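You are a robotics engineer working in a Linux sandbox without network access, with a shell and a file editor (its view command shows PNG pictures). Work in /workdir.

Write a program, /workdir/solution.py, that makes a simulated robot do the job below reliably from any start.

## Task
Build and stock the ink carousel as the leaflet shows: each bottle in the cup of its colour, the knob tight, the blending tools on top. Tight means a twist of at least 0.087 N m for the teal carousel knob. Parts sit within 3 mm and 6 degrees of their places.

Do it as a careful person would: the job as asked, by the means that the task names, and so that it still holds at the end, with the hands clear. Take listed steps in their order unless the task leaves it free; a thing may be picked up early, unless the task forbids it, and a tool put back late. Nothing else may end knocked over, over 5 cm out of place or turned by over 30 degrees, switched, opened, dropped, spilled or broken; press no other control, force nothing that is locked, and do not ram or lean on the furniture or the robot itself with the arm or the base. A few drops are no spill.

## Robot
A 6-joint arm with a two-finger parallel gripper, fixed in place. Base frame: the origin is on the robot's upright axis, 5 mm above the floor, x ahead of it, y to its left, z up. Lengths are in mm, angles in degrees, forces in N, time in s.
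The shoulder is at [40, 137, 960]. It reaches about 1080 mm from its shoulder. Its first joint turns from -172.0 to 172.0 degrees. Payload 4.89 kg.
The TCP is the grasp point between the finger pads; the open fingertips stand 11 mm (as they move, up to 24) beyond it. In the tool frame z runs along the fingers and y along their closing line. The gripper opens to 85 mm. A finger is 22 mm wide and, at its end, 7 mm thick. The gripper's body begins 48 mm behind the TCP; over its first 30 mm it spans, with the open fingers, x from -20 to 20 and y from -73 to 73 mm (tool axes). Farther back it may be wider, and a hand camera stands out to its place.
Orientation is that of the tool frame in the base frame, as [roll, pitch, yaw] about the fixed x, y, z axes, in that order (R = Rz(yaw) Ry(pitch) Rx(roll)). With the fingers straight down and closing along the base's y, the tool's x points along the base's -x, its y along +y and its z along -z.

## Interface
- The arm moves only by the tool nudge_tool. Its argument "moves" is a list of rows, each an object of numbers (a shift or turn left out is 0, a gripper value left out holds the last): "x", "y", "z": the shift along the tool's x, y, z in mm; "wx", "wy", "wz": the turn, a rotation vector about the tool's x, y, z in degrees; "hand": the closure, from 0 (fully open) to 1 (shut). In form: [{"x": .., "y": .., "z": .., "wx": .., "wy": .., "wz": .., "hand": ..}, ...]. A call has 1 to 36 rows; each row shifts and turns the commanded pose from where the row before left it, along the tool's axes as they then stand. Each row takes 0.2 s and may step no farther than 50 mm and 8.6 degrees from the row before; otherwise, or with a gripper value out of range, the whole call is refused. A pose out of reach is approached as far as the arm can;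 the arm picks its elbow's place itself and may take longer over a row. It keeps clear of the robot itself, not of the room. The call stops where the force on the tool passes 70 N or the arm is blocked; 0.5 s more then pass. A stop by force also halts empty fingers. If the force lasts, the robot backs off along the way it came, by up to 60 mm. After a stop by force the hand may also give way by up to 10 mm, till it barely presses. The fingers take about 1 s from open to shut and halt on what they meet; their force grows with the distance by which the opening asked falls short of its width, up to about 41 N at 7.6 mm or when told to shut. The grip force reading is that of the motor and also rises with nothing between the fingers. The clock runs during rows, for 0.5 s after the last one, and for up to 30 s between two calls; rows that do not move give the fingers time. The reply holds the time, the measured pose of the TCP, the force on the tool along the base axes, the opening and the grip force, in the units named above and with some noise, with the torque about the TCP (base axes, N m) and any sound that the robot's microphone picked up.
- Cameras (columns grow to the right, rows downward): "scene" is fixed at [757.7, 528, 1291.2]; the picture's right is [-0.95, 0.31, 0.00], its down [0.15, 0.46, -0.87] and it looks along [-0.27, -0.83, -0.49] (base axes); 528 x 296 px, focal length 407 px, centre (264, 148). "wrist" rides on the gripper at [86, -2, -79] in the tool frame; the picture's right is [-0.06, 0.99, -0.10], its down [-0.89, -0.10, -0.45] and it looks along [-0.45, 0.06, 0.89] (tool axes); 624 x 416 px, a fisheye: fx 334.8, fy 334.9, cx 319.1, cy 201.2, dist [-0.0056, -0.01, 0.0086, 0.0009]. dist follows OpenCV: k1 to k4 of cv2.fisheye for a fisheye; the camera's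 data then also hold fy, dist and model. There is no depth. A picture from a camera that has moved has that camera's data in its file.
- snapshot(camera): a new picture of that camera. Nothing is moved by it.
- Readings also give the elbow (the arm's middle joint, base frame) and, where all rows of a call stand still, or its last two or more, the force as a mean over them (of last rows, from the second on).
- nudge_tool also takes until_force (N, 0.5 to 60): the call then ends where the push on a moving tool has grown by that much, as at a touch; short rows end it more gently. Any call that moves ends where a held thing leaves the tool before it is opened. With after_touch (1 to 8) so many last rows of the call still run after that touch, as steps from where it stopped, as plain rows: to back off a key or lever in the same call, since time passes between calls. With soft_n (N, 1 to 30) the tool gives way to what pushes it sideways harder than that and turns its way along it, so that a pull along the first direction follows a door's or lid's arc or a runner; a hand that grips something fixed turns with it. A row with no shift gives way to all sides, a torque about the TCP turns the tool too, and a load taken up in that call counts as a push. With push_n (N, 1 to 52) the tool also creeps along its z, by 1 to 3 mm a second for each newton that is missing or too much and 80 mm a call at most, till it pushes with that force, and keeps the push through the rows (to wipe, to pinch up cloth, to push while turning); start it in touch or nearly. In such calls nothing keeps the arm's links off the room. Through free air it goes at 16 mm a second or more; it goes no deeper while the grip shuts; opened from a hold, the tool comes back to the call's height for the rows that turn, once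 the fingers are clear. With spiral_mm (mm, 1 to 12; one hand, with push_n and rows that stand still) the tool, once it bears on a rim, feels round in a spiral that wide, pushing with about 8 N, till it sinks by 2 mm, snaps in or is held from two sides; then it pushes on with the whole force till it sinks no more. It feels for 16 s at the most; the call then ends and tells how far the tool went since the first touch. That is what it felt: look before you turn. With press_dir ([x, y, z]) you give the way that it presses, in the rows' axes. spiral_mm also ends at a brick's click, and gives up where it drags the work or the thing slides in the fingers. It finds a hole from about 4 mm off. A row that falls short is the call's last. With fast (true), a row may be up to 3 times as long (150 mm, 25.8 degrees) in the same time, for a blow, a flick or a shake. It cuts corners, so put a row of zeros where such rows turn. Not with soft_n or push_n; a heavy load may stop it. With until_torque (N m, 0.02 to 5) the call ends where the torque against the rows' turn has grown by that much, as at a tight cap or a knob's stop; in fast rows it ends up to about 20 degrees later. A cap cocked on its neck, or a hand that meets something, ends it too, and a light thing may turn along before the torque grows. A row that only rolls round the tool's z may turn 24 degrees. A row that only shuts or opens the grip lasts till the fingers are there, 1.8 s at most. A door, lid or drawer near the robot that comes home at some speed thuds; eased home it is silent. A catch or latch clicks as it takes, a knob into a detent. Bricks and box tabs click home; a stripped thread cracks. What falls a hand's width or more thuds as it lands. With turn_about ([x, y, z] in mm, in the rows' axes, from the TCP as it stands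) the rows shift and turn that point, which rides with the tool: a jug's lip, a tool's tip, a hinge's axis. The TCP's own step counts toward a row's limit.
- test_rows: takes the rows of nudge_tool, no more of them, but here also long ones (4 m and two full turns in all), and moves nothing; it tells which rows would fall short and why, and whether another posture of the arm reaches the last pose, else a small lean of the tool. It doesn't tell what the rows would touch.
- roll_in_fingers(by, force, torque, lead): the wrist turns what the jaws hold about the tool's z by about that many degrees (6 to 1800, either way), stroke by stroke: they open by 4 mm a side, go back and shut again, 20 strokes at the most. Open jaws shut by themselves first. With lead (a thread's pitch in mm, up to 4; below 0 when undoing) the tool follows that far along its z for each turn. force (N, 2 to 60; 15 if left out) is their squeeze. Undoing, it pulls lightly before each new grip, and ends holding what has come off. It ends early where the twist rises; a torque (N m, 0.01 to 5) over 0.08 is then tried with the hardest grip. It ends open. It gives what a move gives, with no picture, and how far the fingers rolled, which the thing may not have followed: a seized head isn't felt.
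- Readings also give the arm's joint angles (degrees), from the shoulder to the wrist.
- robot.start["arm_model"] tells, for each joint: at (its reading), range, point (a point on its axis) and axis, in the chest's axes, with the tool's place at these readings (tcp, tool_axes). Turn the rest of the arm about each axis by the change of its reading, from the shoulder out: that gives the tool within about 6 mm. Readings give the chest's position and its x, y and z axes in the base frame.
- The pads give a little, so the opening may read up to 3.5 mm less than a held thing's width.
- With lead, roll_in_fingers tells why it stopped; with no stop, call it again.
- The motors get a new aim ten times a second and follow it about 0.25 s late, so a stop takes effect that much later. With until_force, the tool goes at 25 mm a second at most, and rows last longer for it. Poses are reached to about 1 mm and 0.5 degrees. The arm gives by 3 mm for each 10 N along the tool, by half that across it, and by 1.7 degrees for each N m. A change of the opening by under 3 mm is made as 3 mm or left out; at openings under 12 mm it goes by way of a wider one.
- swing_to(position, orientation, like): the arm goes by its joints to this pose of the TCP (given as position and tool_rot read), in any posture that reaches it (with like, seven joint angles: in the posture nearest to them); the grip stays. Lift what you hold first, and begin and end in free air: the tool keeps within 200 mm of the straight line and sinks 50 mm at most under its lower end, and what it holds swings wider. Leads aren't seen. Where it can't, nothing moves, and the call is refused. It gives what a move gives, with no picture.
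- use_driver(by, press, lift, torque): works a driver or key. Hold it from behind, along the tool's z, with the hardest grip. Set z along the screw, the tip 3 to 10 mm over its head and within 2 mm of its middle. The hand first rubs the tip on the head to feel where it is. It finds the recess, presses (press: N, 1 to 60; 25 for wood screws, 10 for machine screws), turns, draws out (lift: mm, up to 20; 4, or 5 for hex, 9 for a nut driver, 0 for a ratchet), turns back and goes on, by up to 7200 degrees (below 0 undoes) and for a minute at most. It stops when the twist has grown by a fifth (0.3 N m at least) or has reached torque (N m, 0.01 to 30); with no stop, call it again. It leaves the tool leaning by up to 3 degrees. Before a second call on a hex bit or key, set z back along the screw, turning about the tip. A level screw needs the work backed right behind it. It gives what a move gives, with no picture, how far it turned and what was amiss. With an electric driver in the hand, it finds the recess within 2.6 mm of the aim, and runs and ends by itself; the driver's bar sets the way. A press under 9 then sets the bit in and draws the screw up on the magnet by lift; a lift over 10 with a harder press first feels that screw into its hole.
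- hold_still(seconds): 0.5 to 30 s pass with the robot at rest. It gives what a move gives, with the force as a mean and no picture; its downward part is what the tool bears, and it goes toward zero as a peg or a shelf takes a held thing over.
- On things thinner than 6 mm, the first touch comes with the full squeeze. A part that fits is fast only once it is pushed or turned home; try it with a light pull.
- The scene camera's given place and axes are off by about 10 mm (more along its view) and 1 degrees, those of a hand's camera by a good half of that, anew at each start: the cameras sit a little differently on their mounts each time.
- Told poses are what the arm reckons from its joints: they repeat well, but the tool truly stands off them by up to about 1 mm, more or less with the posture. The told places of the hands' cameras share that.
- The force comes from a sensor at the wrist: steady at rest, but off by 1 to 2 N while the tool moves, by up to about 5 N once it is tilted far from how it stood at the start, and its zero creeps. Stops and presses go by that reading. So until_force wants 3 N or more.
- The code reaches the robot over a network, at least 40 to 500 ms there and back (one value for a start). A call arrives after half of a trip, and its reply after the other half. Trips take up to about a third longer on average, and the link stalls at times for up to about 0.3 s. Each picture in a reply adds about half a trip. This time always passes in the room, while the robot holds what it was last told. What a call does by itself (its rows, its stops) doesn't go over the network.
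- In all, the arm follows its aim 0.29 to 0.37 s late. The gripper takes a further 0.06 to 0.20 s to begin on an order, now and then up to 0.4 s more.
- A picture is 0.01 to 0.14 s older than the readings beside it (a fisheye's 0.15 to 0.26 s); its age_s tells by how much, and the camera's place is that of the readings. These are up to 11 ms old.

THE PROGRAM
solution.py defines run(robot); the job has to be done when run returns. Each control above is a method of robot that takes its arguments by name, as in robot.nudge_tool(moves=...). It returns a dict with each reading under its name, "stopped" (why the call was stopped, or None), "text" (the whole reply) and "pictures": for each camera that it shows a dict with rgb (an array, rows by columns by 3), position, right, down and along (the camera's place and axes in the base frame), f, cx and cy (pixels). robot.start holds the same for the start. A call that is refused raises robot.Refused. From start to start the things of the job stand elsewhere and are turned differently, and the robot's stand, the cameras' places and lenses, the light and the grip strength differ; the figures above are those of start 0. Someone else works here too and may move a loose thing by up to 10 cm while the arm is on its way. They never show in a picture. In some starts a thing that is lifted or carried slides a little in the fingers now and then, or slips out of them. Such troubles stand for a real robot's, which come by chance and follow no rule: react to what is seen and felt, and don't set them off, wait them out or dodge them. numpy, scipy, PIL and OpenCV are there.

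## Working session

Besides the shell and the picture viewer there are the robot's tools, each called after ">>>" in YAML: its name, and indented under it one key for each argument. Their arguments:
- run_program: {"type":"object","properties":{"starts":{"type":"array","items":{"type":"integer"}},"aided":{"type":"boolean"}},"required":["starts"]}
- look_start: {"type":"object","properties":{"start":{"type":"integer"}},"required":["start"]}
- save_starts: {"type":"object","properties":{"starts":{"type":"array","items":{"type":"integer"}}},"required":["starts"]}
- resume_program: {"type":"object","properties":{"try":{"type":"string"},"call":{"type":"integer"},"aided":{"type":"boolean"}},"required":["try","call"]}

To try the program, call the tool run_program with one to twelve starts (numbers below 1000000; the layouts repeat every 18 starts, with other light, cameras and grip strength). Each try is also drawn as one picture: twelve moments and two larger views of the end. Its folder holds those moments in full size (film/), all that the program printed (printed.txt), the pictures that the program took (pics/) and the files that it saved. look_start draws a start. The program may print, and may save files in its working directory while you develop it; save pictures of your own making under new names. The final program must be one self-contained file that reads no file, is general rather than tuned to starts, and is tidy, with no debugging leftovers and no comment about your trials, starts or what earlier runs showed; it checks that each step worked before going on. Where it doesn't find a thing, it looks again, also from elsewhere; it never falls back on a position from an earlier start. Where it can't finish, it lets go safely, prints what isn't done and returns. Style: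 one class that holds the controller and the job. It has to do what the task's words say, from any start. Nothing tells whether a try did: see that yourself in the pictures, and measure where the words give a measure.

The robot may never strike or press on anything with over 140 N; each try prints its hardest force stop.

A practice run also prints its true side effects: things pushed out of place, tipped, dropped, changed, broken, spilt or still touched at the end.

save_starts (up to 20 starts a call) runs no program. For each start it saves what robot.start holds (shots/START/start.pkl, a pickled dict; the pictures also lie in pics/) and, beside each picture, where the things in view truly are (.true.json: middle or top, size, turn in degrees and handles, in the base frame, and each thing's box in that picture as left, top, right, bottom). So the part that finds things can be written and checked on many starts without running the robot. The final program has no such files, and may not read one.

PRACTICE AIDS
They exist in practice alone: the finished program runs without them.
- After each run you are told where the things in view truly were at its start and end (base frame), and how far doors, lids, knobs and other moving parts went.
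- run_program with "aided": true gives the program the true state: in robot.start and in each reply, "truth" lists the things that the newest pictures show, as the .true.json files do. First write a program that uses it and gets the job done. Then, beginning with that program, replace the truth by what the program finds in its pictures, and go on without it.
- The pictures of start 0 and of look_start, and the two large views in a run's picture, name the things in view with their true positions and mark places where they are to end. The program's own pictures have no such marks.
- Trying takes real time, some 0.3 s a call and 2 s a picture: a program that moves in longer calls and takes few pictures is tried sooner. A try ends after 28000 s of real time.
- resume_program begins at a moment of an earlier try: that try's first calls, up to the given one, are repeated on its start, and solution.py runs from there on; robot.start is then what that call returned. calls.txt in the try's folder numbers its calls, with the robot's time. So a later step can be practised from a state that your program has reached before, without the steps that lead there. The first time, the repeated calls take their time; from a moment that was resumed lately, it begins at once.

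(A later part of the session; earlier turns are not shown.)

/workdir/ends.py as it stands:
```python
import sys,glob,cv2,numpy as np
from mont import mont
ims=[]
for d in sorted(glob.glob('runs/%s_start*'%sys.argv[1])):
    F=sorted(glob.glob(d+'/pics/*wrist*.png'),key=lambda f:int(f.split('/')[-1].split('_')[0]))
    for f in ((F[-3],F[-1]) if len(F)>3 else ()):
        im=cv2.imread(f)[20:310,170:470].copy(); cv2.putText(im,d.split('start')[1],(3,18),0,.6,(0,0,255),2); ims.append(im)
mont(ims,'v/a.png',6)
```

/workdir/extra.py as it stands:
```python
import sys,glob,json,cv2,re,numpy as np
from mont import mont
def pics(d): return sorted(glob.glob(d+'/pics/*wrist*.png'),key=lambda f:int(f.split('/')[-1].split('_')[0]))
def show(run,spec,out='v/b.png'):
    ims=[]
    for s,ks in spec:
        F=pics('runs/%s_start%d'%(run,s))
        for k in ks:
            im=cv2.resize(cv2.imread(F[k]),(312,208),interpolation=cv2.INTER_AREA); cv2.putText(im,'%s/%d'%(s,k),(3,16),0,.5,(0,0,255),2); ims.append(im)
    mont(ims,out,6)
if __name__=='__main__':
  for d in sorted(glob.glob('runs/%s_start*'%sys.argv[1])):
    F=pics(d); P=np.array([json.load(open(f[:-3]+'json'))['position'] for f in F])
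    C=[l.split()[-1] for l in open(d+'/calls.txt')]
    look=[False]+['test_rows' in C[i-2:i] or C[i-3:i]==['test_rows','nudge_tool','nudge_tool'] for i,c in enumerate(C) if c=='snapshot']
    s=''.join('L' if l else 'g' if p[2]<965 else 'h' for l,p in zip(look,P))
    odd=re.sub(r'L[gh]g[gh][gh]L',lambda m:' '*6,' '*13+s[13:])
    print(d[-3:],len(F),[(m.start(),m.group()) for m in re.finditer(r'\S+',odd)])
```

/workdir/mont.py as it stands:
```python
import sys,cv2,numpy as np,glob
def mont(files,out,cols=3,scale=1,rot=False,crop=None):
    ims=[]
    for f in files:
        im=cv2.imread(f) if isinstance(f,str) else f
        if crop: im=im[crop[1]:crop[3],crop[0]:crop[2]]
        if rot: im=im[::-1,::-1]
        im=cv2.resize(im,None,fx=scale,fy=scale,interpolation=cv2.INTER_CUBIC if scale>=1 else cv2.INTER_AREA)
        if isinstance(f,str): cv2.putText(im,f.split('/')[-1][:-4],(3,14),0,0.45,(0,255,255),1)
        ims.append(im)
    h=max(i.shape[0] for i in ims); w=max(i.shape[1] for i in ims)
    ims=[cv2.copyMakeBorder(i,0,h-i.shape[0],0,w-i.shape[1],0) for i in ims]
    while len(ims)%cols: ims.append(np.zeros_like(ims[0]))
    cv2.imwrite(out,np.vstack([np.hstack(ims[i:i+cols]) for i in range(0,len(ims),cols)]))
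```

View /workdir/v/b.png

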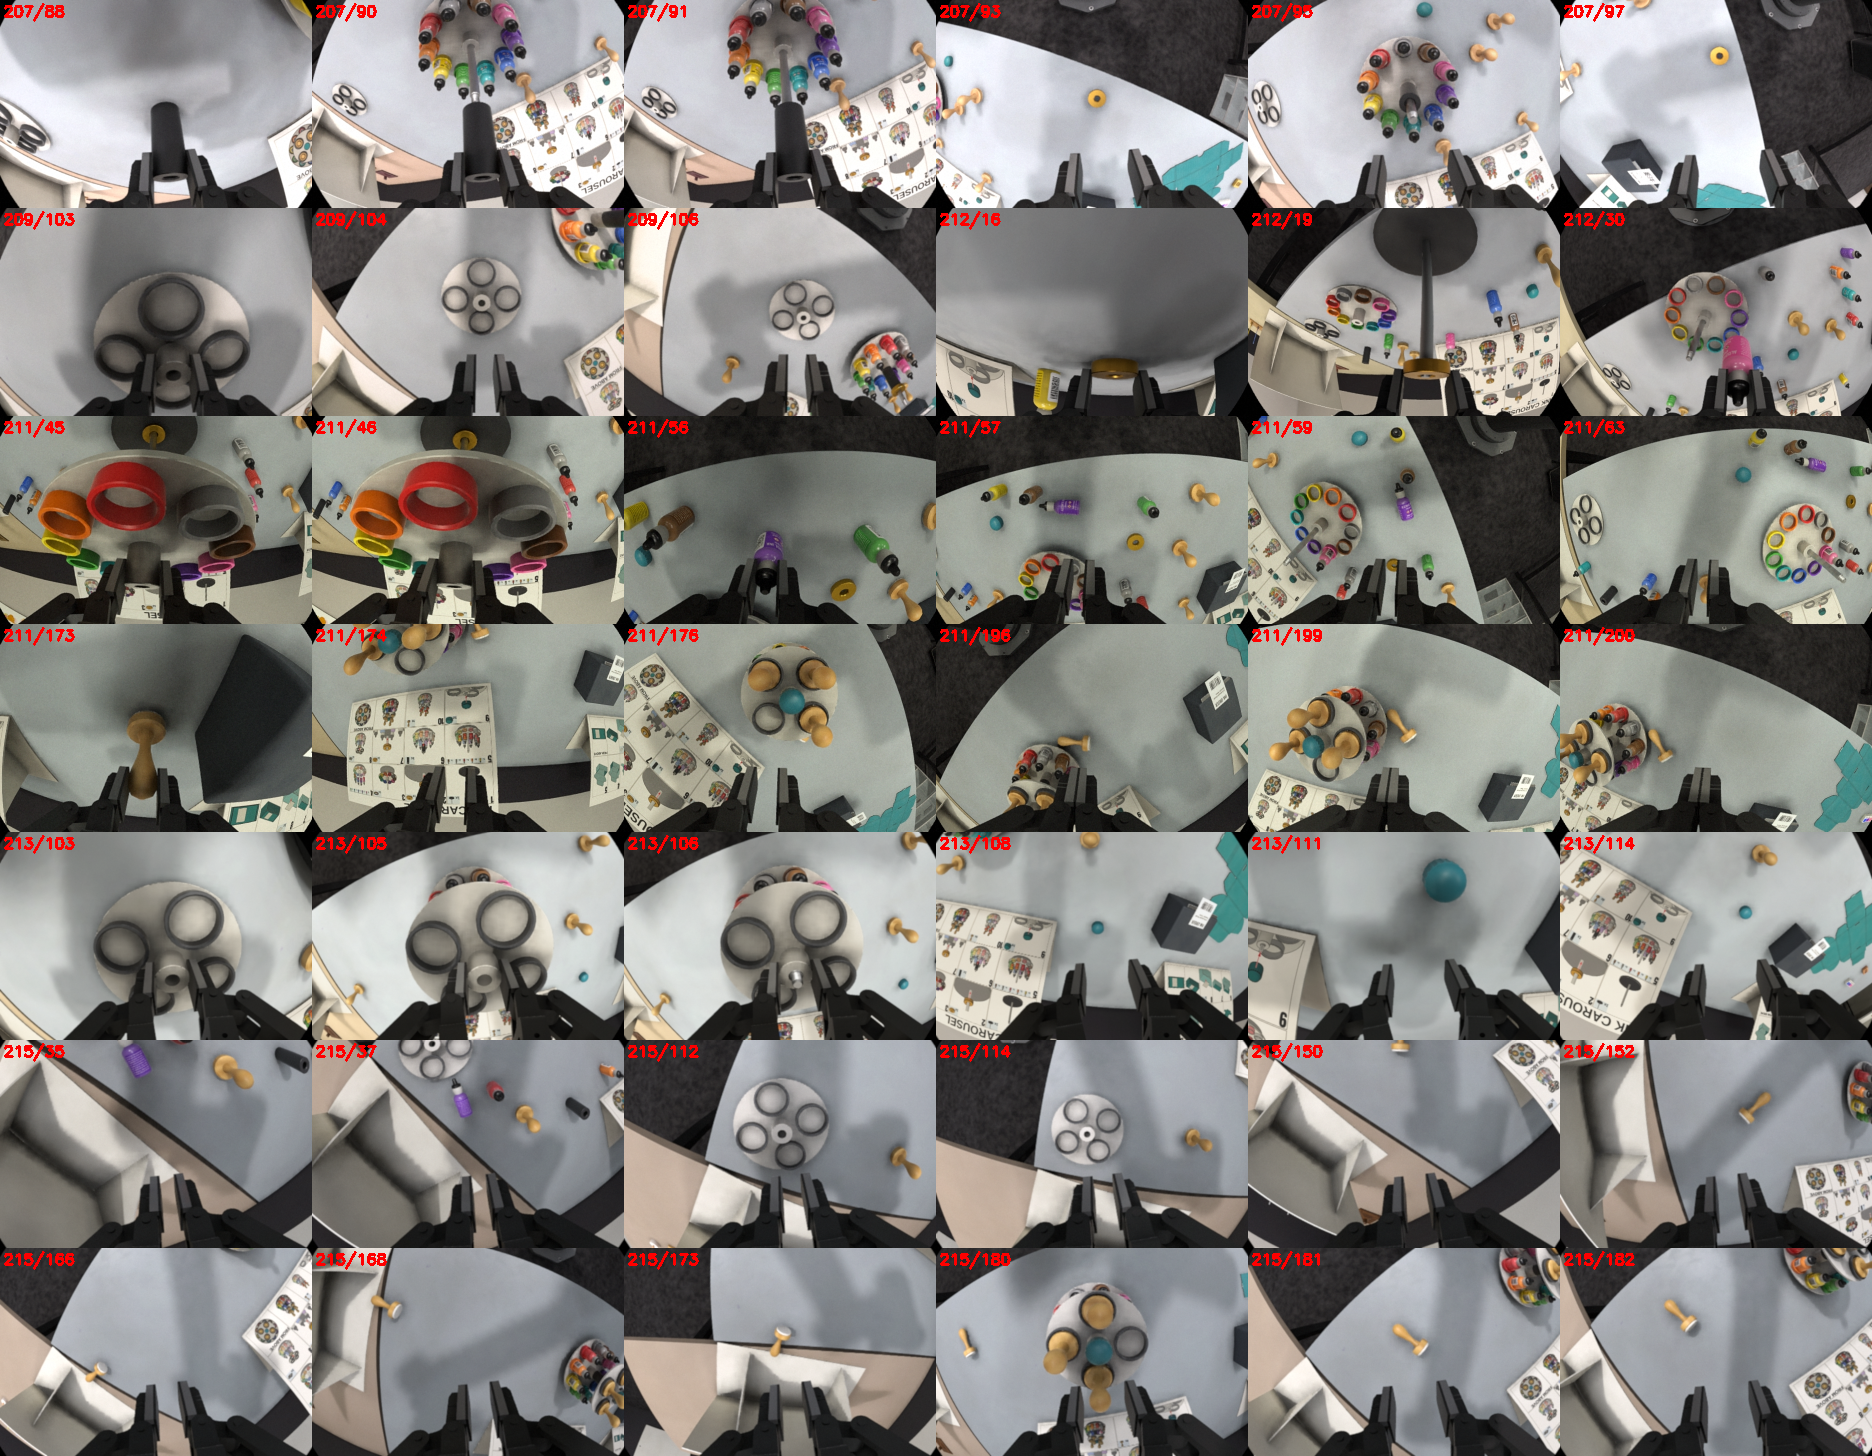

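>>> run_program:
  starts: [198,199,200,201,202,203,204,205,206]

```text
start 198: the program ran to its end; ended at 1334 s after 718 calls; force stops 0; side effects: none; picture: runs/057_start198/film.png
truly, at the start (base frame, mm): carousel foot middle [524.0, -291.0, 816.0], turned 66.0 degrees; large carousel tray middle [286.0, -641.0, 752.0], turned -137.0 degrees; black spacer tube middle [636.0, -99.0, 764.0], turned -161.0 degrees; small carousel tray middle [365.0, -500.0, 748.0], turned -110.0 degrees; brass glide ring middle [635.0, -206.0, 739.0], turned -93.0 degrees; brass glide ring middle [396.0, -308.0, 739.0], turned -24.0 degrees; sealed red ink bottle middle [701.0, -134.0, 769.0], turned 41.0 degrees; sealed orange ink bottle middle [666.0, -47.0, 769.0], turned 0.0 degrees; sealed yellow ink bottle middle [469.0, -184.0, 769.0], turned 106.0 degrees; sealed green ink bottle middle [430.0, -826.0, 769.0], turned -140.0 degrees; sealed teal ink bottle middle [852.0, -212.0, 769.0], turned 62.0 degrees; sealed blue ink bottle middle [663.0, -294.0, 769.0], turned 109.0 degrees; sealed purple ink bottle middle [553.0, -52.0, 769.0], turned -92.0 degrees; sealed pink ink bottle middle [484.0, -92.0, 769.0], turned 34.0 degrees; sealed brown ink bottle middle [432.0, -666.0, 769.0], turned 32.0 degrees; sealed grey ink bottle middle [615.0, 28.0, 769.0], turned 164.0 degrees
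truly, at the end (base frame, mm): carousel foot middle [524.0, -291.0, 816.0], turned 56.0 degrees; large carousel tray middle [525.0, -291.0, 775.0], turned -116.0 degrees; black spacer tube middle [525.0, -291.0, 822.0], turned 170.0 degrees; small carousel tray middle [524.0, -291.0, 873.0], turned -98.0 degrees; sealed red ink bottle middle [469.0, -265.0, 797.0], turned 14.0 degrees; sealed orange ink bottle middle [464.0, -303.0, 797.0], turned -25.0 degrees; sealed yellow ink bottle middle [482.0, -336.0, 797.0], turned 143.0 degrees; sealed green ink bottle middle [517.0, -353.0, 797.0], turned -64.0 degrees; sealed teal ink bottle middle [555.0, -346.0, 797.0], turned -8.0 degrees; sealed blue ink bottle middle [581.0, -318.0, 797.0], turned 85.0 degrees; sealed pink ink bottle middle [568.0, -247.0, 797.0], turned -6.0 degrees; sealed brown ink bottle middle [534.0, -230.0, 797.0], turned 79.0 degrees; sealed grey ink bottle middle [496.0, -237.0, 797.0], turned 75.0 degrees; wooden blending tool middle [556.0, -268.0, 900.0], turned 76.0 degrees; wooden blending tool middle [501.0, -259.0, 900.0], turned 114.0 degrees; wooden blending tool middle [549.0, -323.0, 900.0], turned 36.0 degrees
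The knob is tight at 0.25 N m.
The carousel is built and stocked.

start 199: the program ran to its end; ended at 1389 s after 746 calls; force stops 0; side effects: none; picture: runs/057_start199/film.png
truly, at the start (base frame, mm): carousel foot middle [511.0, -488.0, 832.0], turned -131.0 degrees; large carousel tray middle [145.0, -703.0, 766.0], turned -114.0 degrees; black spacer tube middle [224.0, -802.0, 778.0], turned 14.0 degrees; small carousel tray middle [281.0, -596.0, 762.0], turned -110.0 degrees; brass glide ring middle [536.0, -164.0, 752.0], turned -30.0 degrees; brass glide ring middle [457.0, -312.0, 752.0], turned -137.0 degrees; sealed red ink bottle middle [648.0, -66.0, 783.0], turned 2.0 degrees; sealed orange ink bottle middle [716.0, -444.0, 783.0], turned -66.0 degrees; sealed yellow ink bottle middle [546.0, -221.0, 783.0], turned 167.0 degrees; sealed green ink bottle middle [483.0, -256.0, 783.0], turned -179.0 degrees; sealed teal ink bottle middle [598.0, -280.0, 783.0], turned 25.0 degrees; sealed blue ink bottle middle [318.0, -765.0, 783.0], turned 147.0 degrees; sealed purple ink bottle middle [638.0, -562.0, 783.0], turned 39.0 degrees; sealed pink ink bottle middle [369.0, -381.0, 783.0], turned 44.0 degrees; sealed brown ink bottle middle [286.0, -805.0, 783.0], turned 146.0 degrees; sealed grey ink bottle middle [752.0, -66.0, 783.0], turned 66.0 degrees
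truly, at the end (base frame, mm): carousel foot middle [511.0, -488.0, 832.0], turned -131.0 degrees; large carousel tray middle [512.0, -488.0, 790.0], turned -89.0 degrees; black spacer tube middle [512.0, -488.0, 837.0], turned 41.0 degrees; small carousel tray middle [511.0, -488.0, 890.0], turned -91.0 degrees; sealed red ink bottle middle [448.0, -490.0, 812.0], turned -34.0 degrees; sealed orange ink bottle middle [461.0, -527.0, 812.0], turned -35.0 degrees; sealed yellow ink bottle middle [494.0, -550.0, 812.0], turned 59.0 degrees; sealed green ink bottle middle [533.0, -549.0, 812.0], turned 117.0 degrees; sealed teal ink bottle middle [565.0, -525.0, 812.0], turned -8.0 degrees; sealed blue ink bottle middle [576.0, -488.0, 812.0], turned 175.0 degrees; sealed purple ink bottle middle [563.0, -451.0, 812.0], turned 77.0 degrees; sealed pink ink bottle middle [531.0, -428.0, 812.0], turned 53.0 degrees; sealed brown ink bottle middle [491.0, -428.0, 812.0], turned -132.0 degrees; sealed grey ink bottle middle [460.0, -452.0, 812.0], turned 13.0 degrees; wooden blending tool middle [541.0, -459.0, 918.0], turned 87.0 degrees; wooden blending tool middle [484.0, -459.0, 918.0], turned 85.0 degrees
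The knob is tight at 0.32 N m.
The carousel is built and stocked.

start 200: the program ran to its end; ended at 1291 s after 722 calls; force stops 0; side effects: none; picture: runs/057_start200/film.png
truly, at the start (base frame, mm): carousel foot middle [353.0, -559.0, 826.0], turned -132.0 degrees; large carousel tray middle [-10.0, -736.0, 761.0], turned -121.0 degrees; black spacer tube middle [451.0, -683.0, 774.0], turned 48.0 degrees; small carousel tray middle [156.0, -701.0, 757.0], turned -50.0 degrees; brass glide ring middle [390.0, -402.0, 748.0], turned 53.0 degrees; brass glide ring middle [499.0, -457.0, 748.0], turned 134.0 degrees; sealed red ink bottle middle [441.0, -342.0, 778.0], turned -12.0 degrees; sealed orange ink bottle middle [166.0, -507.0, 778.0], turned 152.0 degrees; sealed yellow ink bottle middle [147.0, -867.0, 778.0], turned 42.0 degrees; sealed green ink bottle middle [672.0, -281.0, 778.0], turned 22.0 degrees; sealed teal ink bottle middle [605.0, -500.0, 778.0], turned 22.0 degrees; sealed blue ink bottle middle [664.0, -466.0, 778.0], turned -142.0 degrees; sealed purple ink bottle middle [635.0, -640.0, 778.0], turned -78.0 degrees; sealed pink ink bottle middle [475.0, -529.0, 778.0], turned 96.0 degrees; sealed brown ink bottle middle [351.0, -771.0, 778.0], turned -142.0 degrees; sealed grey ink bottle middle [-11.0, -879.0, 778.0], turned 151.0 degrees
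truly, at the end (base frame, mm): carousel foot middle [354.0, -560.0, 826.0], turned -132.0 degrees; large carousel tray middle [355.0, -560.0, 785.0], turned -85.0 degrees; black spacer tube middle [355.0, -560.0, 831.0], turned 49.0 degrees; small carousel tray middle [355.0, -560.0, 882.0], turned -32.0 degrees; sealed red ink bottle middle [293.0, -565.0, 807.0], turned -7.0 degrees; sealed orange ink bottle middle [308.0, -601.0, 807.0], turned -130.0 degrees; sealed yellow ink bottle middle [340.0, -620.0, 807.0], turned -7.0 degrees; sealed green ink bottle middle [378.0, -618.0, 807.0], turned -47.0 degrees; sealed teal ink bottle middle [408.0, -592.0, 807.0], turned 8.0 degrees; sealed purple ink bottle middle [402.0, -518.0, 807.0], turned -36.0 degrees; sealed pink ink bottle middle [370.0, -499.0, 807.0], turned 94.0 degrees; sealed brown ink bottle middle [331.0, -502.0, 807.0], turned 160.0 degrees; sealed grey ink bottle middle [302.0, -527.0, 807.0], turned 177.0 degrees; wooden blending tool middle [365.0, -598.0, 909.0], turned 106.0 degrees; wooden blending tool middle [345.0, -521.0, 909.0], turned -13.0 degrees; wooden blending tool middle [317.0, -569.0, 909.0], turned -92.0 degrees
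The knob is tight at 0.21 N m.
The carousel is built and stocked.

start 201: the program ran to its end; ended at 1629 s after 733 calls; force stops 0; side effects: none; picture: runs/057_start201/film.png
truly, at the start (base frame, mm): carousel foot middle [209.0, -607.0, 831.0], turned -151.0 degrees; large carousel tray middle [-15.0, -639.0, 765.0], turned -151.0 degrees; black spacer tube middle [392.0, -680.0, 777.0], turned 3.0 degrees; small carousel tray middle [-165.0, -736.0, 761.0], turned 137.0 degrees; brass glide ring middle [342.0, -345.0, 752.0], turned -60.0 degrees; brass glide ring middle [561.0, -494.0, 752.0], turned -61.0 degrees; sealed red ink bottle middle [365.0, -593.0, 782.0], turned -65.0 degrees; sealed orange ink bottle middle [37.0, -787.0, 782.0], turned -166.0 degrees; sealed yellow ink bottle middle [69.0, -952.0, 782.0], turned 167.0 degrees; sealed green ink bottle middle [274.0, -695.0, 782.0], turned 36.0 degrees; sealed teal ink bottle middle [250.0, -742.0, 782.0], turned -40.0 degrees; sealed blue ink bottle middle [484.0, -312.0, 782.0], turned -75.0 degrees; sealed purple ink bottle middle [104.0, -477.0, 782.0], turned -163.0 degrees; sealed pink ink bottle middle [146.0, -780.0, 782.0], turned 61.0 degrees; sealed brown ink bottle middle [374.0, -409.0, 782.0], turned 145.0 degrees; sealed grey ink bottle middle [193.0, -408.0, 782.0], turned -14.0 degrees
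truly, at the end (base frame, mm): carousel foot middle [209.0, -607.0, 831.0], turned -151.0 degrees; large carousel tray middle [209.0, -608.0, 789.0], turned -125.0 degrees; black spacer tube middle [210.0, -608.0, 836.0], turned -14.0 degrees; small carousel tray middle [209.0, -607.0, 888.0], turned -131.0 degrees; sealed red ink bottle middle [158.0, -571.0, 811.0], turned -73.0 degrees; sealed orange ink bottle middle [146.0, -609.0, 811.0], turned -121.0 degrees; sealed yellow ink bottle middle [158.0, -646.0, 811.0], turned -129.0 degrees; sealed green ink bottle middle [191.0, -669.0, 811.0], turned -26.0 degrees; sealed teal ink bottle middle [230.0, -668.0, 811.0], turned -58.0 degrees; sealed blue ink bottle middle [262.0, -645.0, 811.0], turned -109.0 degrees; sealed purple ink bottle middle [274.0, -608.0, 811.0], turned -117.0 degrees; sealed pink ink bottle middle [261.0, -570.0, 811.0], turned 61.0 degrees; sealed brown ink bottle middle [228.0, -547.0, 811.0], turned -176.0 degrees; sealed grey ink bottle middle [189.0, -547.0, 811.0], turned -32.0 degrees; wooden blending tool middle [207.0, -566.0, 916.0], turned -80.0 degrees; wooden blending tool middle [169.0, -609.0, 916.0], turned -24.0 degrees
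The knob is tight at 0.25 N m.
The carousel is built and stocked.

start 202: the program ran to its end; ended at 1299 s after 747 calls; force stops 0; side effects: none; picture: runs/057_start202/film.png
truly, at the start (base frame, mm): carousel foot middle [563.0, -390.0, 833.0], turned -135.0 degrees; large carousel tray middle [388.0, -548.0, 766.0], turned -98.0 degrees; black spacer tube middle [515.0, -678.0, 779.0], turned 137.0 degrees; small carousel tray middle [198.0, -672.0, 762.0], turned -56.0 degrees; brass glide ring middle [688.0, -179.0, 752.0], turned -87.0 degrees; brass glide ring middle [470.0, -315.0, 752.0], turned -112.0 degrees; sealed red ink bottle middle [340.0, -677.0, 784.0], turned -81.0 degrees; sealed orange ink bottle middle [569.0, -172.0, 784.0], turned -114.0 degrees; sealed yellow ink bottle middle [606.0, -590.0, 784.0], turned 63.0 degrees; sealed green ink bottle middle [659.0, -230.0, 784.0], turned 86.0 degrees; sealed teal ink bottle middle [751.0, -103.0, 784.0], turned -46.0 degrees; sealed blue ink bottle middle [434.0, -679.0, 784.0], turned 88.0 degrees; sealed purple ink bottle middle [695.0, -381.0, 784.0], turned 104.0 degrees; sealed pink ink bottle middle [665.0, -311.0, 784.0], turned 52.0 degrees; sealed brown ink bottle middle [398.0, -864.0, 784.0], turned 110.0 degrees; sealed grey ink bottle middle [529.0, -626.0, 784.0], turned -153.0 degrees
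truly, at the end (base frame, mm): carousel foot middle [563.0, -390.0, 833.0], turned -136.0 degrees; large carousel tray middle [564.0, -390.0, 790.0], turned -72.0 degrees; black spacer tube middle [564.0, -390.0, 839.0], turned 145.0 degrees; small carousel tray middle [564.0, -390.0, 893.0], turned -21.0 degrees; sealed red ink bottle middle [502.0, -409.0, 813.0], turned -36.0 degrees; sealed orange ink bottle middle [525.0, -442.0, 813.0], turned -78.0 degrees; sealed yellow ink bottle middle [564.0, -456.0, 813.0], turned -9.0 degrees; sealed green ink bottle middle [602.0, -443.0, 813.0], turned 32.0 degrees; sealed teal ink bottle middle [626.0, -411.0, 813.0], turned -81.0 degrees; sealed blue ink bottle middle [626.0, -371.0, 813.0], turned 126.0 degrees; sealed purple ink bottle middle [603.0, -338.0, 813.0], turned 149.0 degrees; sealed pink ink bottle middle [564.0, -325.0, 813.0], turned 41.0 degrees; sealed brown ink bottle middle [525.0, -336.0, 813.0], turned -151.0 degrees; sealed grey ink bottle middle [502.0, -370.0, 813.0], turned -145.0 degrees; wooden blending tool middle [547.0, -352.0, 921.0], turned 26.0 degrees; wooden blending tool middle [526.0, -407.0, 921.0], turned 47.0 degrees
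The knob is tight at 0.22 N m.
The carousel is built and stocked.

start 203: the program ran to its end; ended at 1532 s after 885 calls; force stops 0; side effects: none; picture: runs/057_start203/film.png
truly, at the start (base frame, mm): carousel foot middle [503.0, -434.0, 825.0], turned -150.0 degrees; large carousel tray middle [127.0, -687.0, 759.0], turned -152.0 degrees; black spacer tube middle [383.0, -327.0, 772.0], turned -52.0 degrees; small carousel tray middle [280.0, -633.0, 755.0], turned -141.0 degrees; brass glide ring middle [795.0, -244.0, 746.0], turned -94.0 degrees; brass glide ring middle [353.0, -387.0, 746.0], turned -73.0 degrees; sealed red ink bottle middle [169.0, -849.0, 777.0], turned 50.0 degrees; sealed orange ink bottle middle [485.0, -289.0, 777.0], turned 18.0 degrees; sealed yellow ink bottle middle [724.0, -425.0, 777.0], turned 149.0 degrees; sealed green ink bottle middle [456.0, -651.0, 777.0], turned 62.0 degrees; sealed teal ink bottle middle [638.0, -553.0, 777.0], turned -148.0 degrees; sealed blue ink bottle middle [598.0, -406.0, 777.0], turned -36.0 degrees; sealed purple ink bottle middle [590.0, -319.0, 777.0], turned 158.0 degrees; sealed pink ink bottle middle [685.0, -289.0, 777.0], turned -68.0 degrees; sealed brown ink bottle middle [728.0, -308.0, 777.0], turned -112.0 degrees; sealed grey ink bottle middle [450.0, -706.0, 777.0], turned 32.0 degrees
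truly, at the end (base frame, mm): carousel foot middle [502.0, -434.0, 825.0], turned -163.0 degrees; large carousel tray middle [503.0, -435.0, 783.0], turned -119.0 degrees; black spacer tube middle [503.0, -434.0, 831.0], turned -46.0 degrees; small carousel tray middle [503.0, -435.0, 884.0], turned -124.0 degrees; sealed red ink bottle middle [446.0, -405.0, 806.0], turned 64.0 degrees; sealed orange ink bottle middle [439.0, -444.0, 806.0], turned 16.0 degrees; sealed yellow ink bottle middle [455.0, -479.0, 806.0], turned -176.0 degrees; sealed green ink bottle middle [490.0, -498.0, 806.0], turned -2.0 degrees; sealed teal ink bottle middle [530.0, -493.0, 806.0], turned 165.0 degrees; sealed blue ink bottle middle [559.0, -465.0, 806.0], turned -49.0 degrees; sealed purple ink bottle middle [566.0, -426.0, 806.0], turned 155.0 degrees; sealed pink ink bottle middle [549.0, -391.0, 806.0], turned -115.0 degrees; sealed brown ink bottle middle [514.0, -372.0, 806.0], turned -104.0 degrees; sealed grey ink bottle middle [474.0, -377.0, 806.0], turned 6.0 degrees; wooden blending tool middle [512.0, -475.0, 912.0], turned 153.0 degrees; wooden blending tool middle [494.0, -395.0, 912.0], turned -57.0 degrees
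The knob is tight at 0.45 N m.
The carousel is built and stocked.

start 204: the program ran to its end; ended at 1546 s after 754 calls; force stops 0; side effects: none; picture: runs/057_start204/film.png
truly, at the start (base frame, mm): carousel foot middle [555.0, -466.0, 818.0], turned -117.0 degrees; large carousel tray middle [352.0, -565.0, 751.0], turned -94.0 degrees; black spacer tube middle [386.0, -391.0, 764.0], turned -97.0 degrees; small carousel tray middle [286.0, -755.0, 747.0], turned -24.0 degrees; brass glide ring middle [650.0, -523.0, 738.0], turned -135.0 degrees; brass glide ring middle [574.0, -200.0, 738.0], turned 34.0 degrees; sealed red ink bottle middle [642.0, -158.0, 769.0], turned 3.0 degrees; sealed orange ink bottle middle [600.0, -360.0, 769.0], turned 140.0 degrees; sealed yellow ink bottle middle [495.0, -698.0, 769.0], turned 47.0 degrees; sealed green ink bottle middle [844.0, -317.0, 769.0], turned 52.0 degrees; sealed teal ink bottle middle [665.0, -344.0, 769.0], turned 95.0 degrees; sealed blue ink bottle middle [903.0, -370.0, 769.0], turned -8.0 degrees; sealed purple ink bottle middle [454.0, -348.0, 769.0], turned 49.0 degrees; sealed pink ink bottle middle [456.0, -711.0, 769.0], turned 133.0 degrees; sealed brown ink bottle middle [408.0, -882.0, 769.0], turned 55.0 degrees; sealed grey ink bottle middle [609.0, -566.0, 769.0], turned -91.0 degrees
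truly, at the end (base frame, mm): carousel foot middle [556.0, -466.0, 818.0], turned -117.0 degrees; large carousel tray middle [555.0, -467.0, 776.0], turned -77.0 degrees; black spacer tube middle [556.0, -466.0, 823.0], turned -88.0 degrees; small carousel tray middle [556.0, -467.0, 876.0], turned 3.0 degrees; sealed red ink bottle middle [493.0, -481.0, 798.0], turned -12.0 degrees; sealed orange ink bottle middle [513.0, -515.0, 798.0], turned -143.0 degrees; sealed yellow ink bottle middle [550.0, -531.0, 798.0], turned -22.0 degrees; sealed green ink bottle middle [588.0, -522.0, 798.0], turned -16.0 degrees; sealed teal ink bottle middle [614.0, -492.0, 798.0], turned 80.0 degrees; sealed purple ink bottle middle [597.0, -418.0, 798.0], turned 99.0 degrees; sealed pink ink bottle middle [561.0, -403.0, 798.0], turned -159.0 degrees; sealed brown ink bottle middle [522.0, -411.0, 798.0], turned 148.0 degrees; sealed grey ink bottle middle [497.0, -441.0, 798.0], turned -104.0 degrees; wooden blending tool middle [526.0, -439.0, 904.0], turned 104.0 degrees; wooden blending tool middle [584.0, -436.0, 904.0], turned 68.0 degrees; wooden blending tool middle [529.0, -497.0, 904.0], turned -112.0 degrees
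The knob is tight at 0.46 N m.
The carousel is built and stocked.

start 205: the program ran to its end; ended at 1561 s after 811 calls; force stops 0; side effects: none; picture: runs/057_start205/film.png
truly, at the start (base frame, mm): carousel foot middle [375.0, -582.0, 830.0], turned -134.0 degrees; large carousel tray middle [11.0, -774.0, 764.0], turned -128.0 degrees; black spacer tube middle [414.0, -673.0, 777.0], turned 161.0 degrees; small carousel tray middle [162.0, -625.0, 760.0], turned -128.0 degrees; brass glide ring middle [584.0, -439.0, 751.0], turned 154.0 degrees; brass glide ring middle [281.0, -436.0, 751.0], turned -119.0 degrees; sealed red ink bottle middle [187.0, -928.0, 782.0], turned -64.0 degrees; sealed orange ink bottle middle [643.0, -567.0, 782.0], turned 67.0 degrees; sealed yellow ink bottle middle [611.0, -602.0, 782.0], turned 26.0 degrees; sealed green ink bottle middle [580.0, -313.0, 782.0], turned 119.0 degrees; sealed teal ink bottle middle [469.0, -459.0, 782.0], turned 57.0 degrees; sealed blue ink bottle middle [790.0, -317.0, 782.0], turned -64.0 degrees; sealed purple ink bottle middle [571.0, -365.0, 782.0], turned 101.0 degrees; sealed pink ink bottle middle [313.0, -512.0, 782.0], turned 174.0 degrees; sealed brown ink bottle middle [360.0, -717.0, 782.0], turned 61.0 degrees; sealed grey ink bottle middle [686.0, -500.0, 782.0], turned -59.0 degrees
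truly, at the end (base frame, mm): carousel foot middle [375.0, -582.0, 830.0], turned -134.0 degrees; large carousel tray middle [375.0, -582.0, 788.0], turned -65.0 degrees; black spacer tube middle [374.0, -583.0, 836.0], turned 180.0 degrees; small carousel tray middle [374.0, -583.0, 888.0], turned -109.0 degrees; sealed red ink bottle middle [316.0, -609.0, 811.0], turned -22.0 degrees; sealed orange ink bottle middle [343.0, -638.0, 811.0], turned -35.0 degrees; sealed yellow ink bottle middle [382.0, -646.0, 811.0], turned -42.0 degrees; sealed green ink bottle middle [419.0, -629.0, 811.0], turned 82.0 degrees; sealed blue ink bottle middle [433.0, -555.0, 811.0], turned -55.0 degrees; sealed purple ink bottle middle [406.0, -527.0, 811.0], turned 155.0 degrees; sealed pink ink bottle middle [368.0, -519.0, 811.0], turned -180.0 degrees; sealed brown ink bottle middle [331.0, -535.0, 811.0], turned 16.0 degrees; sealed grey ink bottle middle [311.0, -570.0, 811.0], turned -80.0 degrees; wooden blending tool middle [357.0, -547.0, 916.0], turned -128.0 degrees; wooden blending tool middle [392.0, -620.0, 916.0], turned 153.0 degrees; wooden blending tool middle [412.0, -565.0, 916.0], turned 121.0 degrees
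The knob is tight at 0.25 N m.
The carousel is built and stocked.

start 206: the program ran to its end; ended at 1481 s after 699 calls; force stops 0; side effects: none; picture: runs/057_start206/film.png
truly, at the start (base frame, mm): carousel foot middle [636.0, -437.0, 819.0], turned -134.0 degrees; large carousel tray middle [343.0, -672.0, 751.0], turned -91.0 degrees; black spacer tube middle [403.0, -784.0, 764.0], turned -48.0 degrees; small carousel tray middle [481.0, -575.0, 747.0], turned -130.0 degrees; brass glide ring middle [789.0, -39.0, 738.0], turned -16.0 degrees; brass glide ring middle [913.0, -163.0, 738.0], turned -108.0 degrees; sealed red ink bottle middle [749.0, -284.0, 769.0], turned 121.0 degrees; sealed orange ink bottle middle [639.0, -60.0, 769.0], turned -165.0 degrees; sealed yellow ink bottle middle [599.0, -78.0, 769.0], turned 25.0 degrees; sealed green ink bottle middle [902.0, -223.0, 769.0], turned -24.0 degrees; sealed teal ink bottle middle [570.0, -690.0, 769.0], turned 39.0 degrees; sealed blue ink bottle middle [825.0, -377.0, 769.0], turned 166.0 degrees; sealed purple ink bottle middle [685.0, 15.0, 769.0], turned -45.0 degrees; sealed pink ink bottle middle [772.0, -324.0, 769.0], turned -135.0 degrees; sealed brown ink bottle middle [527.0, -895.0, 769.0], turned 96.0 degrees; sealed grey ink bottle middle [679.0, -176.0, 769.0], turned 65.0 degrees
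truly, at the end (base frame, mm): carousel foot middle [636.0, -437.0, 819.0], turned -134.0 degrees; large carousel tray middle [637.0, -437.0, 776.0], turned -59.0 degrees; black spacer tube middle [637.0, -437.0, 825.0], turned -22.0 degrees; small carousel tray middle [636.0, -437.0, 878.0], turned -113.0 degrees; sealed red ink bottle middle [580.0, -470.0, 799.0], turned 135.0 degrees; sealed orange ink bottle middle [611.0, -496.0, 799.0], turned -132.0 degrees; sealed yellow ink bottle middle [652.0, -500.0, 799.0], turned -68.0 degrees; sealed green ink bottle middle [687.0, -479.0, 799.0], turned -73.0 degrees; sealed teal ink bottle middle [702.0, -441.0, 799.0], turned 54.0 degrees; sealed blue ink bottle middle [692.0, -402.0, 799.0], turned -180.0 degrees; sealed purple ink bottle middle [663.0, -376.0, 799.0], turned -23.0 degrees; sealed pink ink bottle middle [622.0, -373.0, 799.0], turned -149.0 degrees; sealed brown ink bottle middle [587.0, -393.0, 799.0], turned 38.0 degrees; sealed grey ink bottle middle [572.0, -431.0, 799.0], turned 43.0 degrees; wooden blending tool middle [621.0, -399.0, 907.0], turned -4.0 degrees; wooden blending tool middle [675.0, -422.0, 907.0], turned 102.0 degrees
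The knob is tight at 0.24 N m.
The carousel is built and stocked.
```

```bash
cd /workdir; python ends.py 057; python extra.py 057
```

```text
198 144 [(13, 'L'), (98, 'LLL'), (113, 'LLLL'), (141, 'LLL')]
199 143 [(13, 'L'), (86, 'LgghhhL'), (99, 'LLLLgghhhhL'), (140, 'LLL')]
200 142 [(13, 'LLgghggL'), (99, 'LLLLgghhhL'), (139, 'LLL')]
201 140 [(13, 'L'), (98, 'LLL'), (137, 'LLL')]
202 149 [(13, 'L'), (20, 'LgLLLLLLgghhggL'), (107, 'LLL'), (146, 'LLL')]
203 148 [(13, 'LLgghggLL'), (28, 'gghhgL'), (106, 'LLL'), (145, 'LLL')]
204 140 [(13, 'L'), (98, 'LLL'), (137, 'LLL')]
205 159 [(13, 'L'), (20, 'L'), (33, 'ggLLLL'), (117, 'LLL'), (156, 'LLL')]
206 141 [(13, 'L'), (20, 'LgghggL'), (99, 'LLL'), (138, 'LLL')]
```

View /workdir/v/a.png

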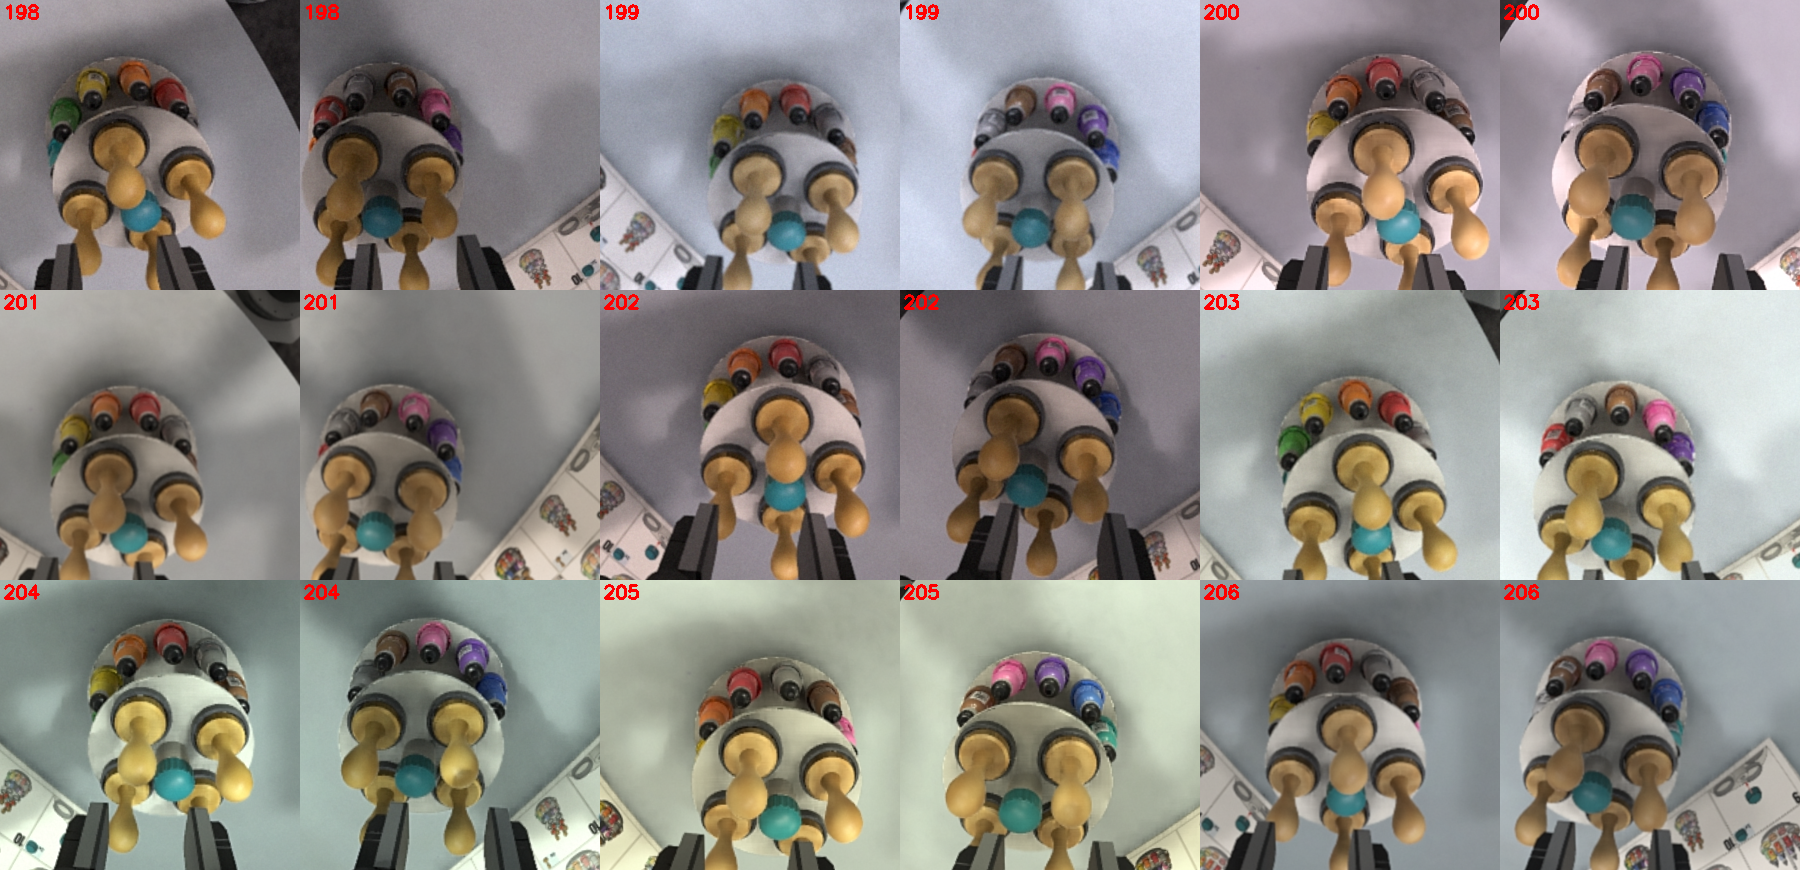

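```bash
cd /workdir && python - <<'E'
from extra import *
show('057',[(198,[112,113,114,115]),(202,[20,21,23,25]),(205,[20,24,32,33,34,35,36,38,39,40])])
ims=[]
for run,spec in (('057',{198:99,199:100,200:100,201:99,202:108,203:107,204:99,205:118,206:100}),('056',{207:107,208:99,209:99,210:99,211:139,212:101,213:99,214:99,215:107})):
    for s,k in spec.items():
        im=cv2.resize(cv2.imread(pics('runs/%s_start%d'%(run,s))[k])[60:310,190:440],(300,300)); cv2.putText(im,str(s),(3,18),0,.6,(0,0,255),2); ims.append(im)
mont(ims,'v/a.png',6)
E
cmp solution.py final_v8.py && cmp solution.py runs/057_start198/solution.py && echo same; grep -n -i -E "open\(|pickle|truth|imwrite|debug|trial|TODO" solution.py; grep -n "print(" solution.py; grep -c "^class " solution.py
```

```text
same
830:        trials = []
835:            trials.append((sum(part.merit for part in parts), height, parts))
836:        _, self.table, parts = max(trials, key=lambda trial: trial[0])
371:    def footprint(self, part, other):
679:            best[abs(grid - complex(*self.middle(other)[:2])) < self.footprint(other, model)] = 0
792:        return any(self.apart(part, other) < self.footprint(other, part)
1562:                print('The knob is tight at %.2f N m.' % tight)
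1700:                print('Stopped:', trouble)
1703:            print('Not done: nothing has been built.')
1705:            print('Not done, still to be put in place:', ', '.join(missing))
1707:            print('The carousel is built and stocked.')
1
```

View /workdir/v/a.png

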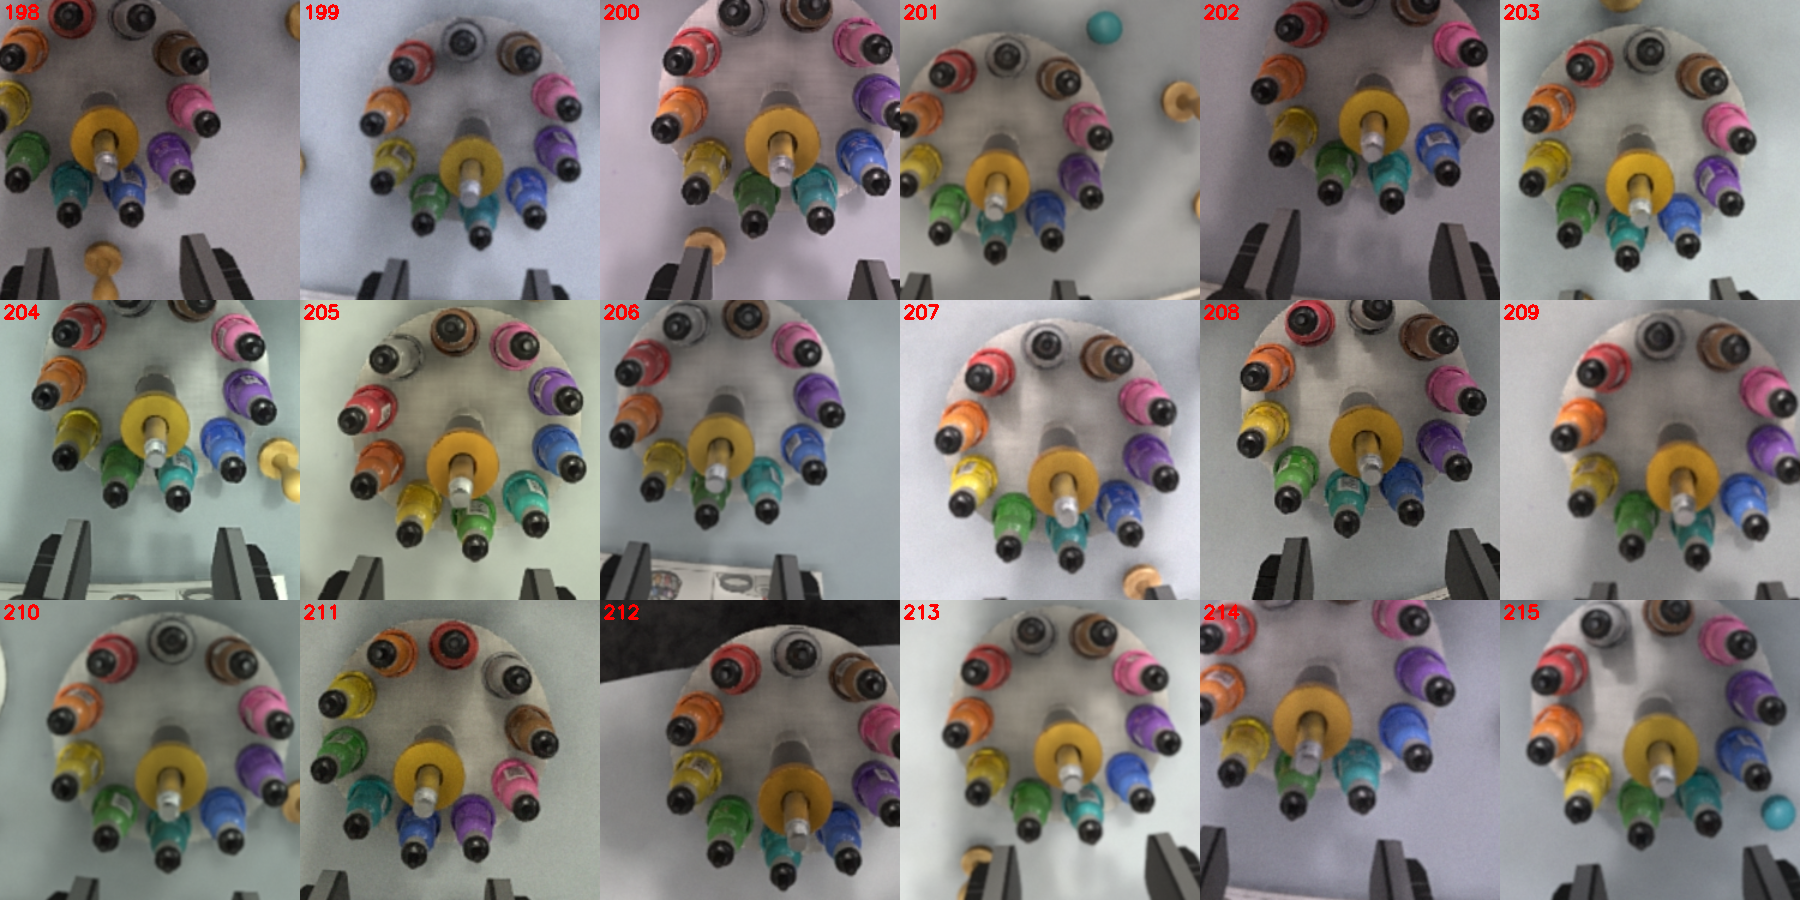

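View /workdir/v/b.png

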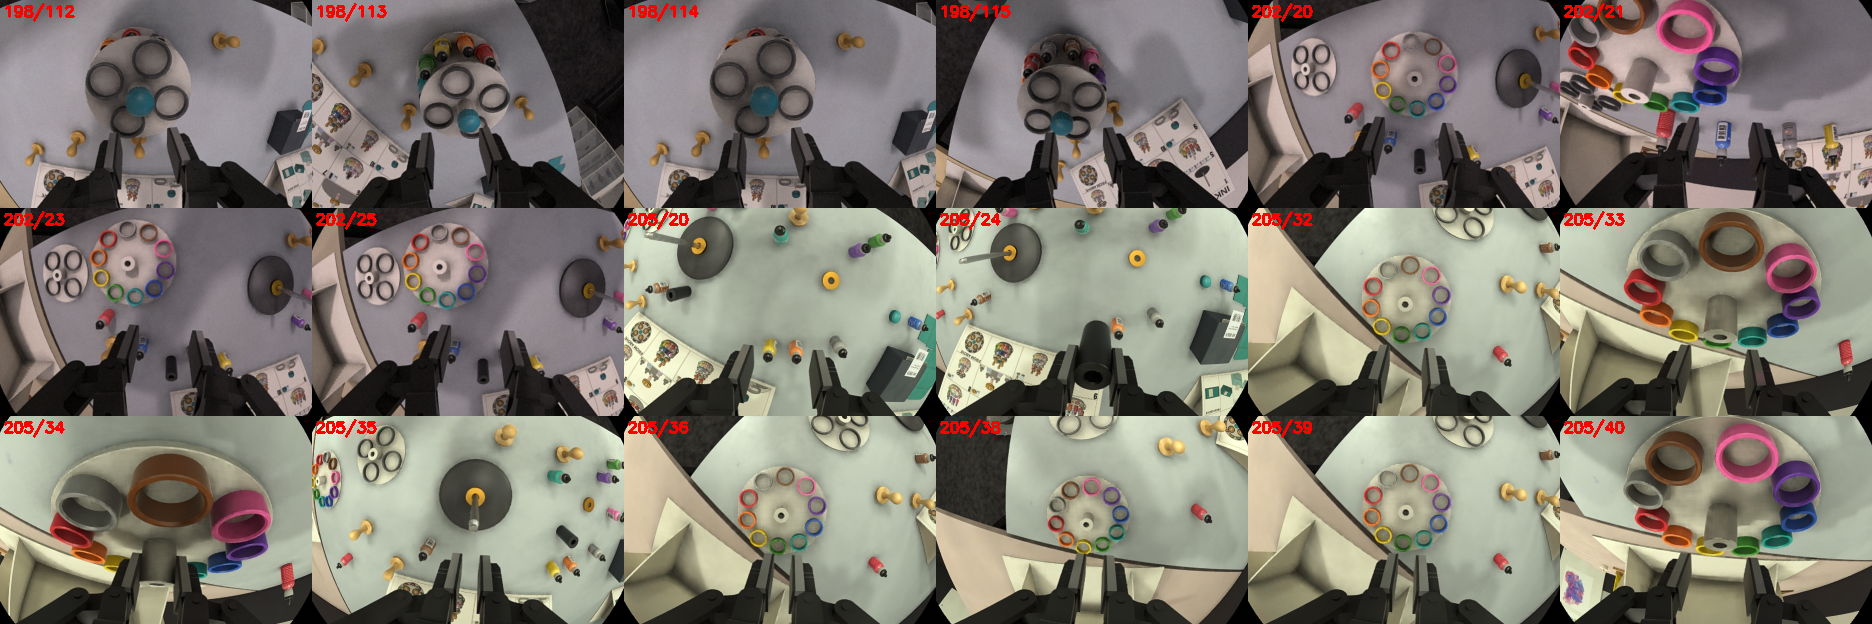

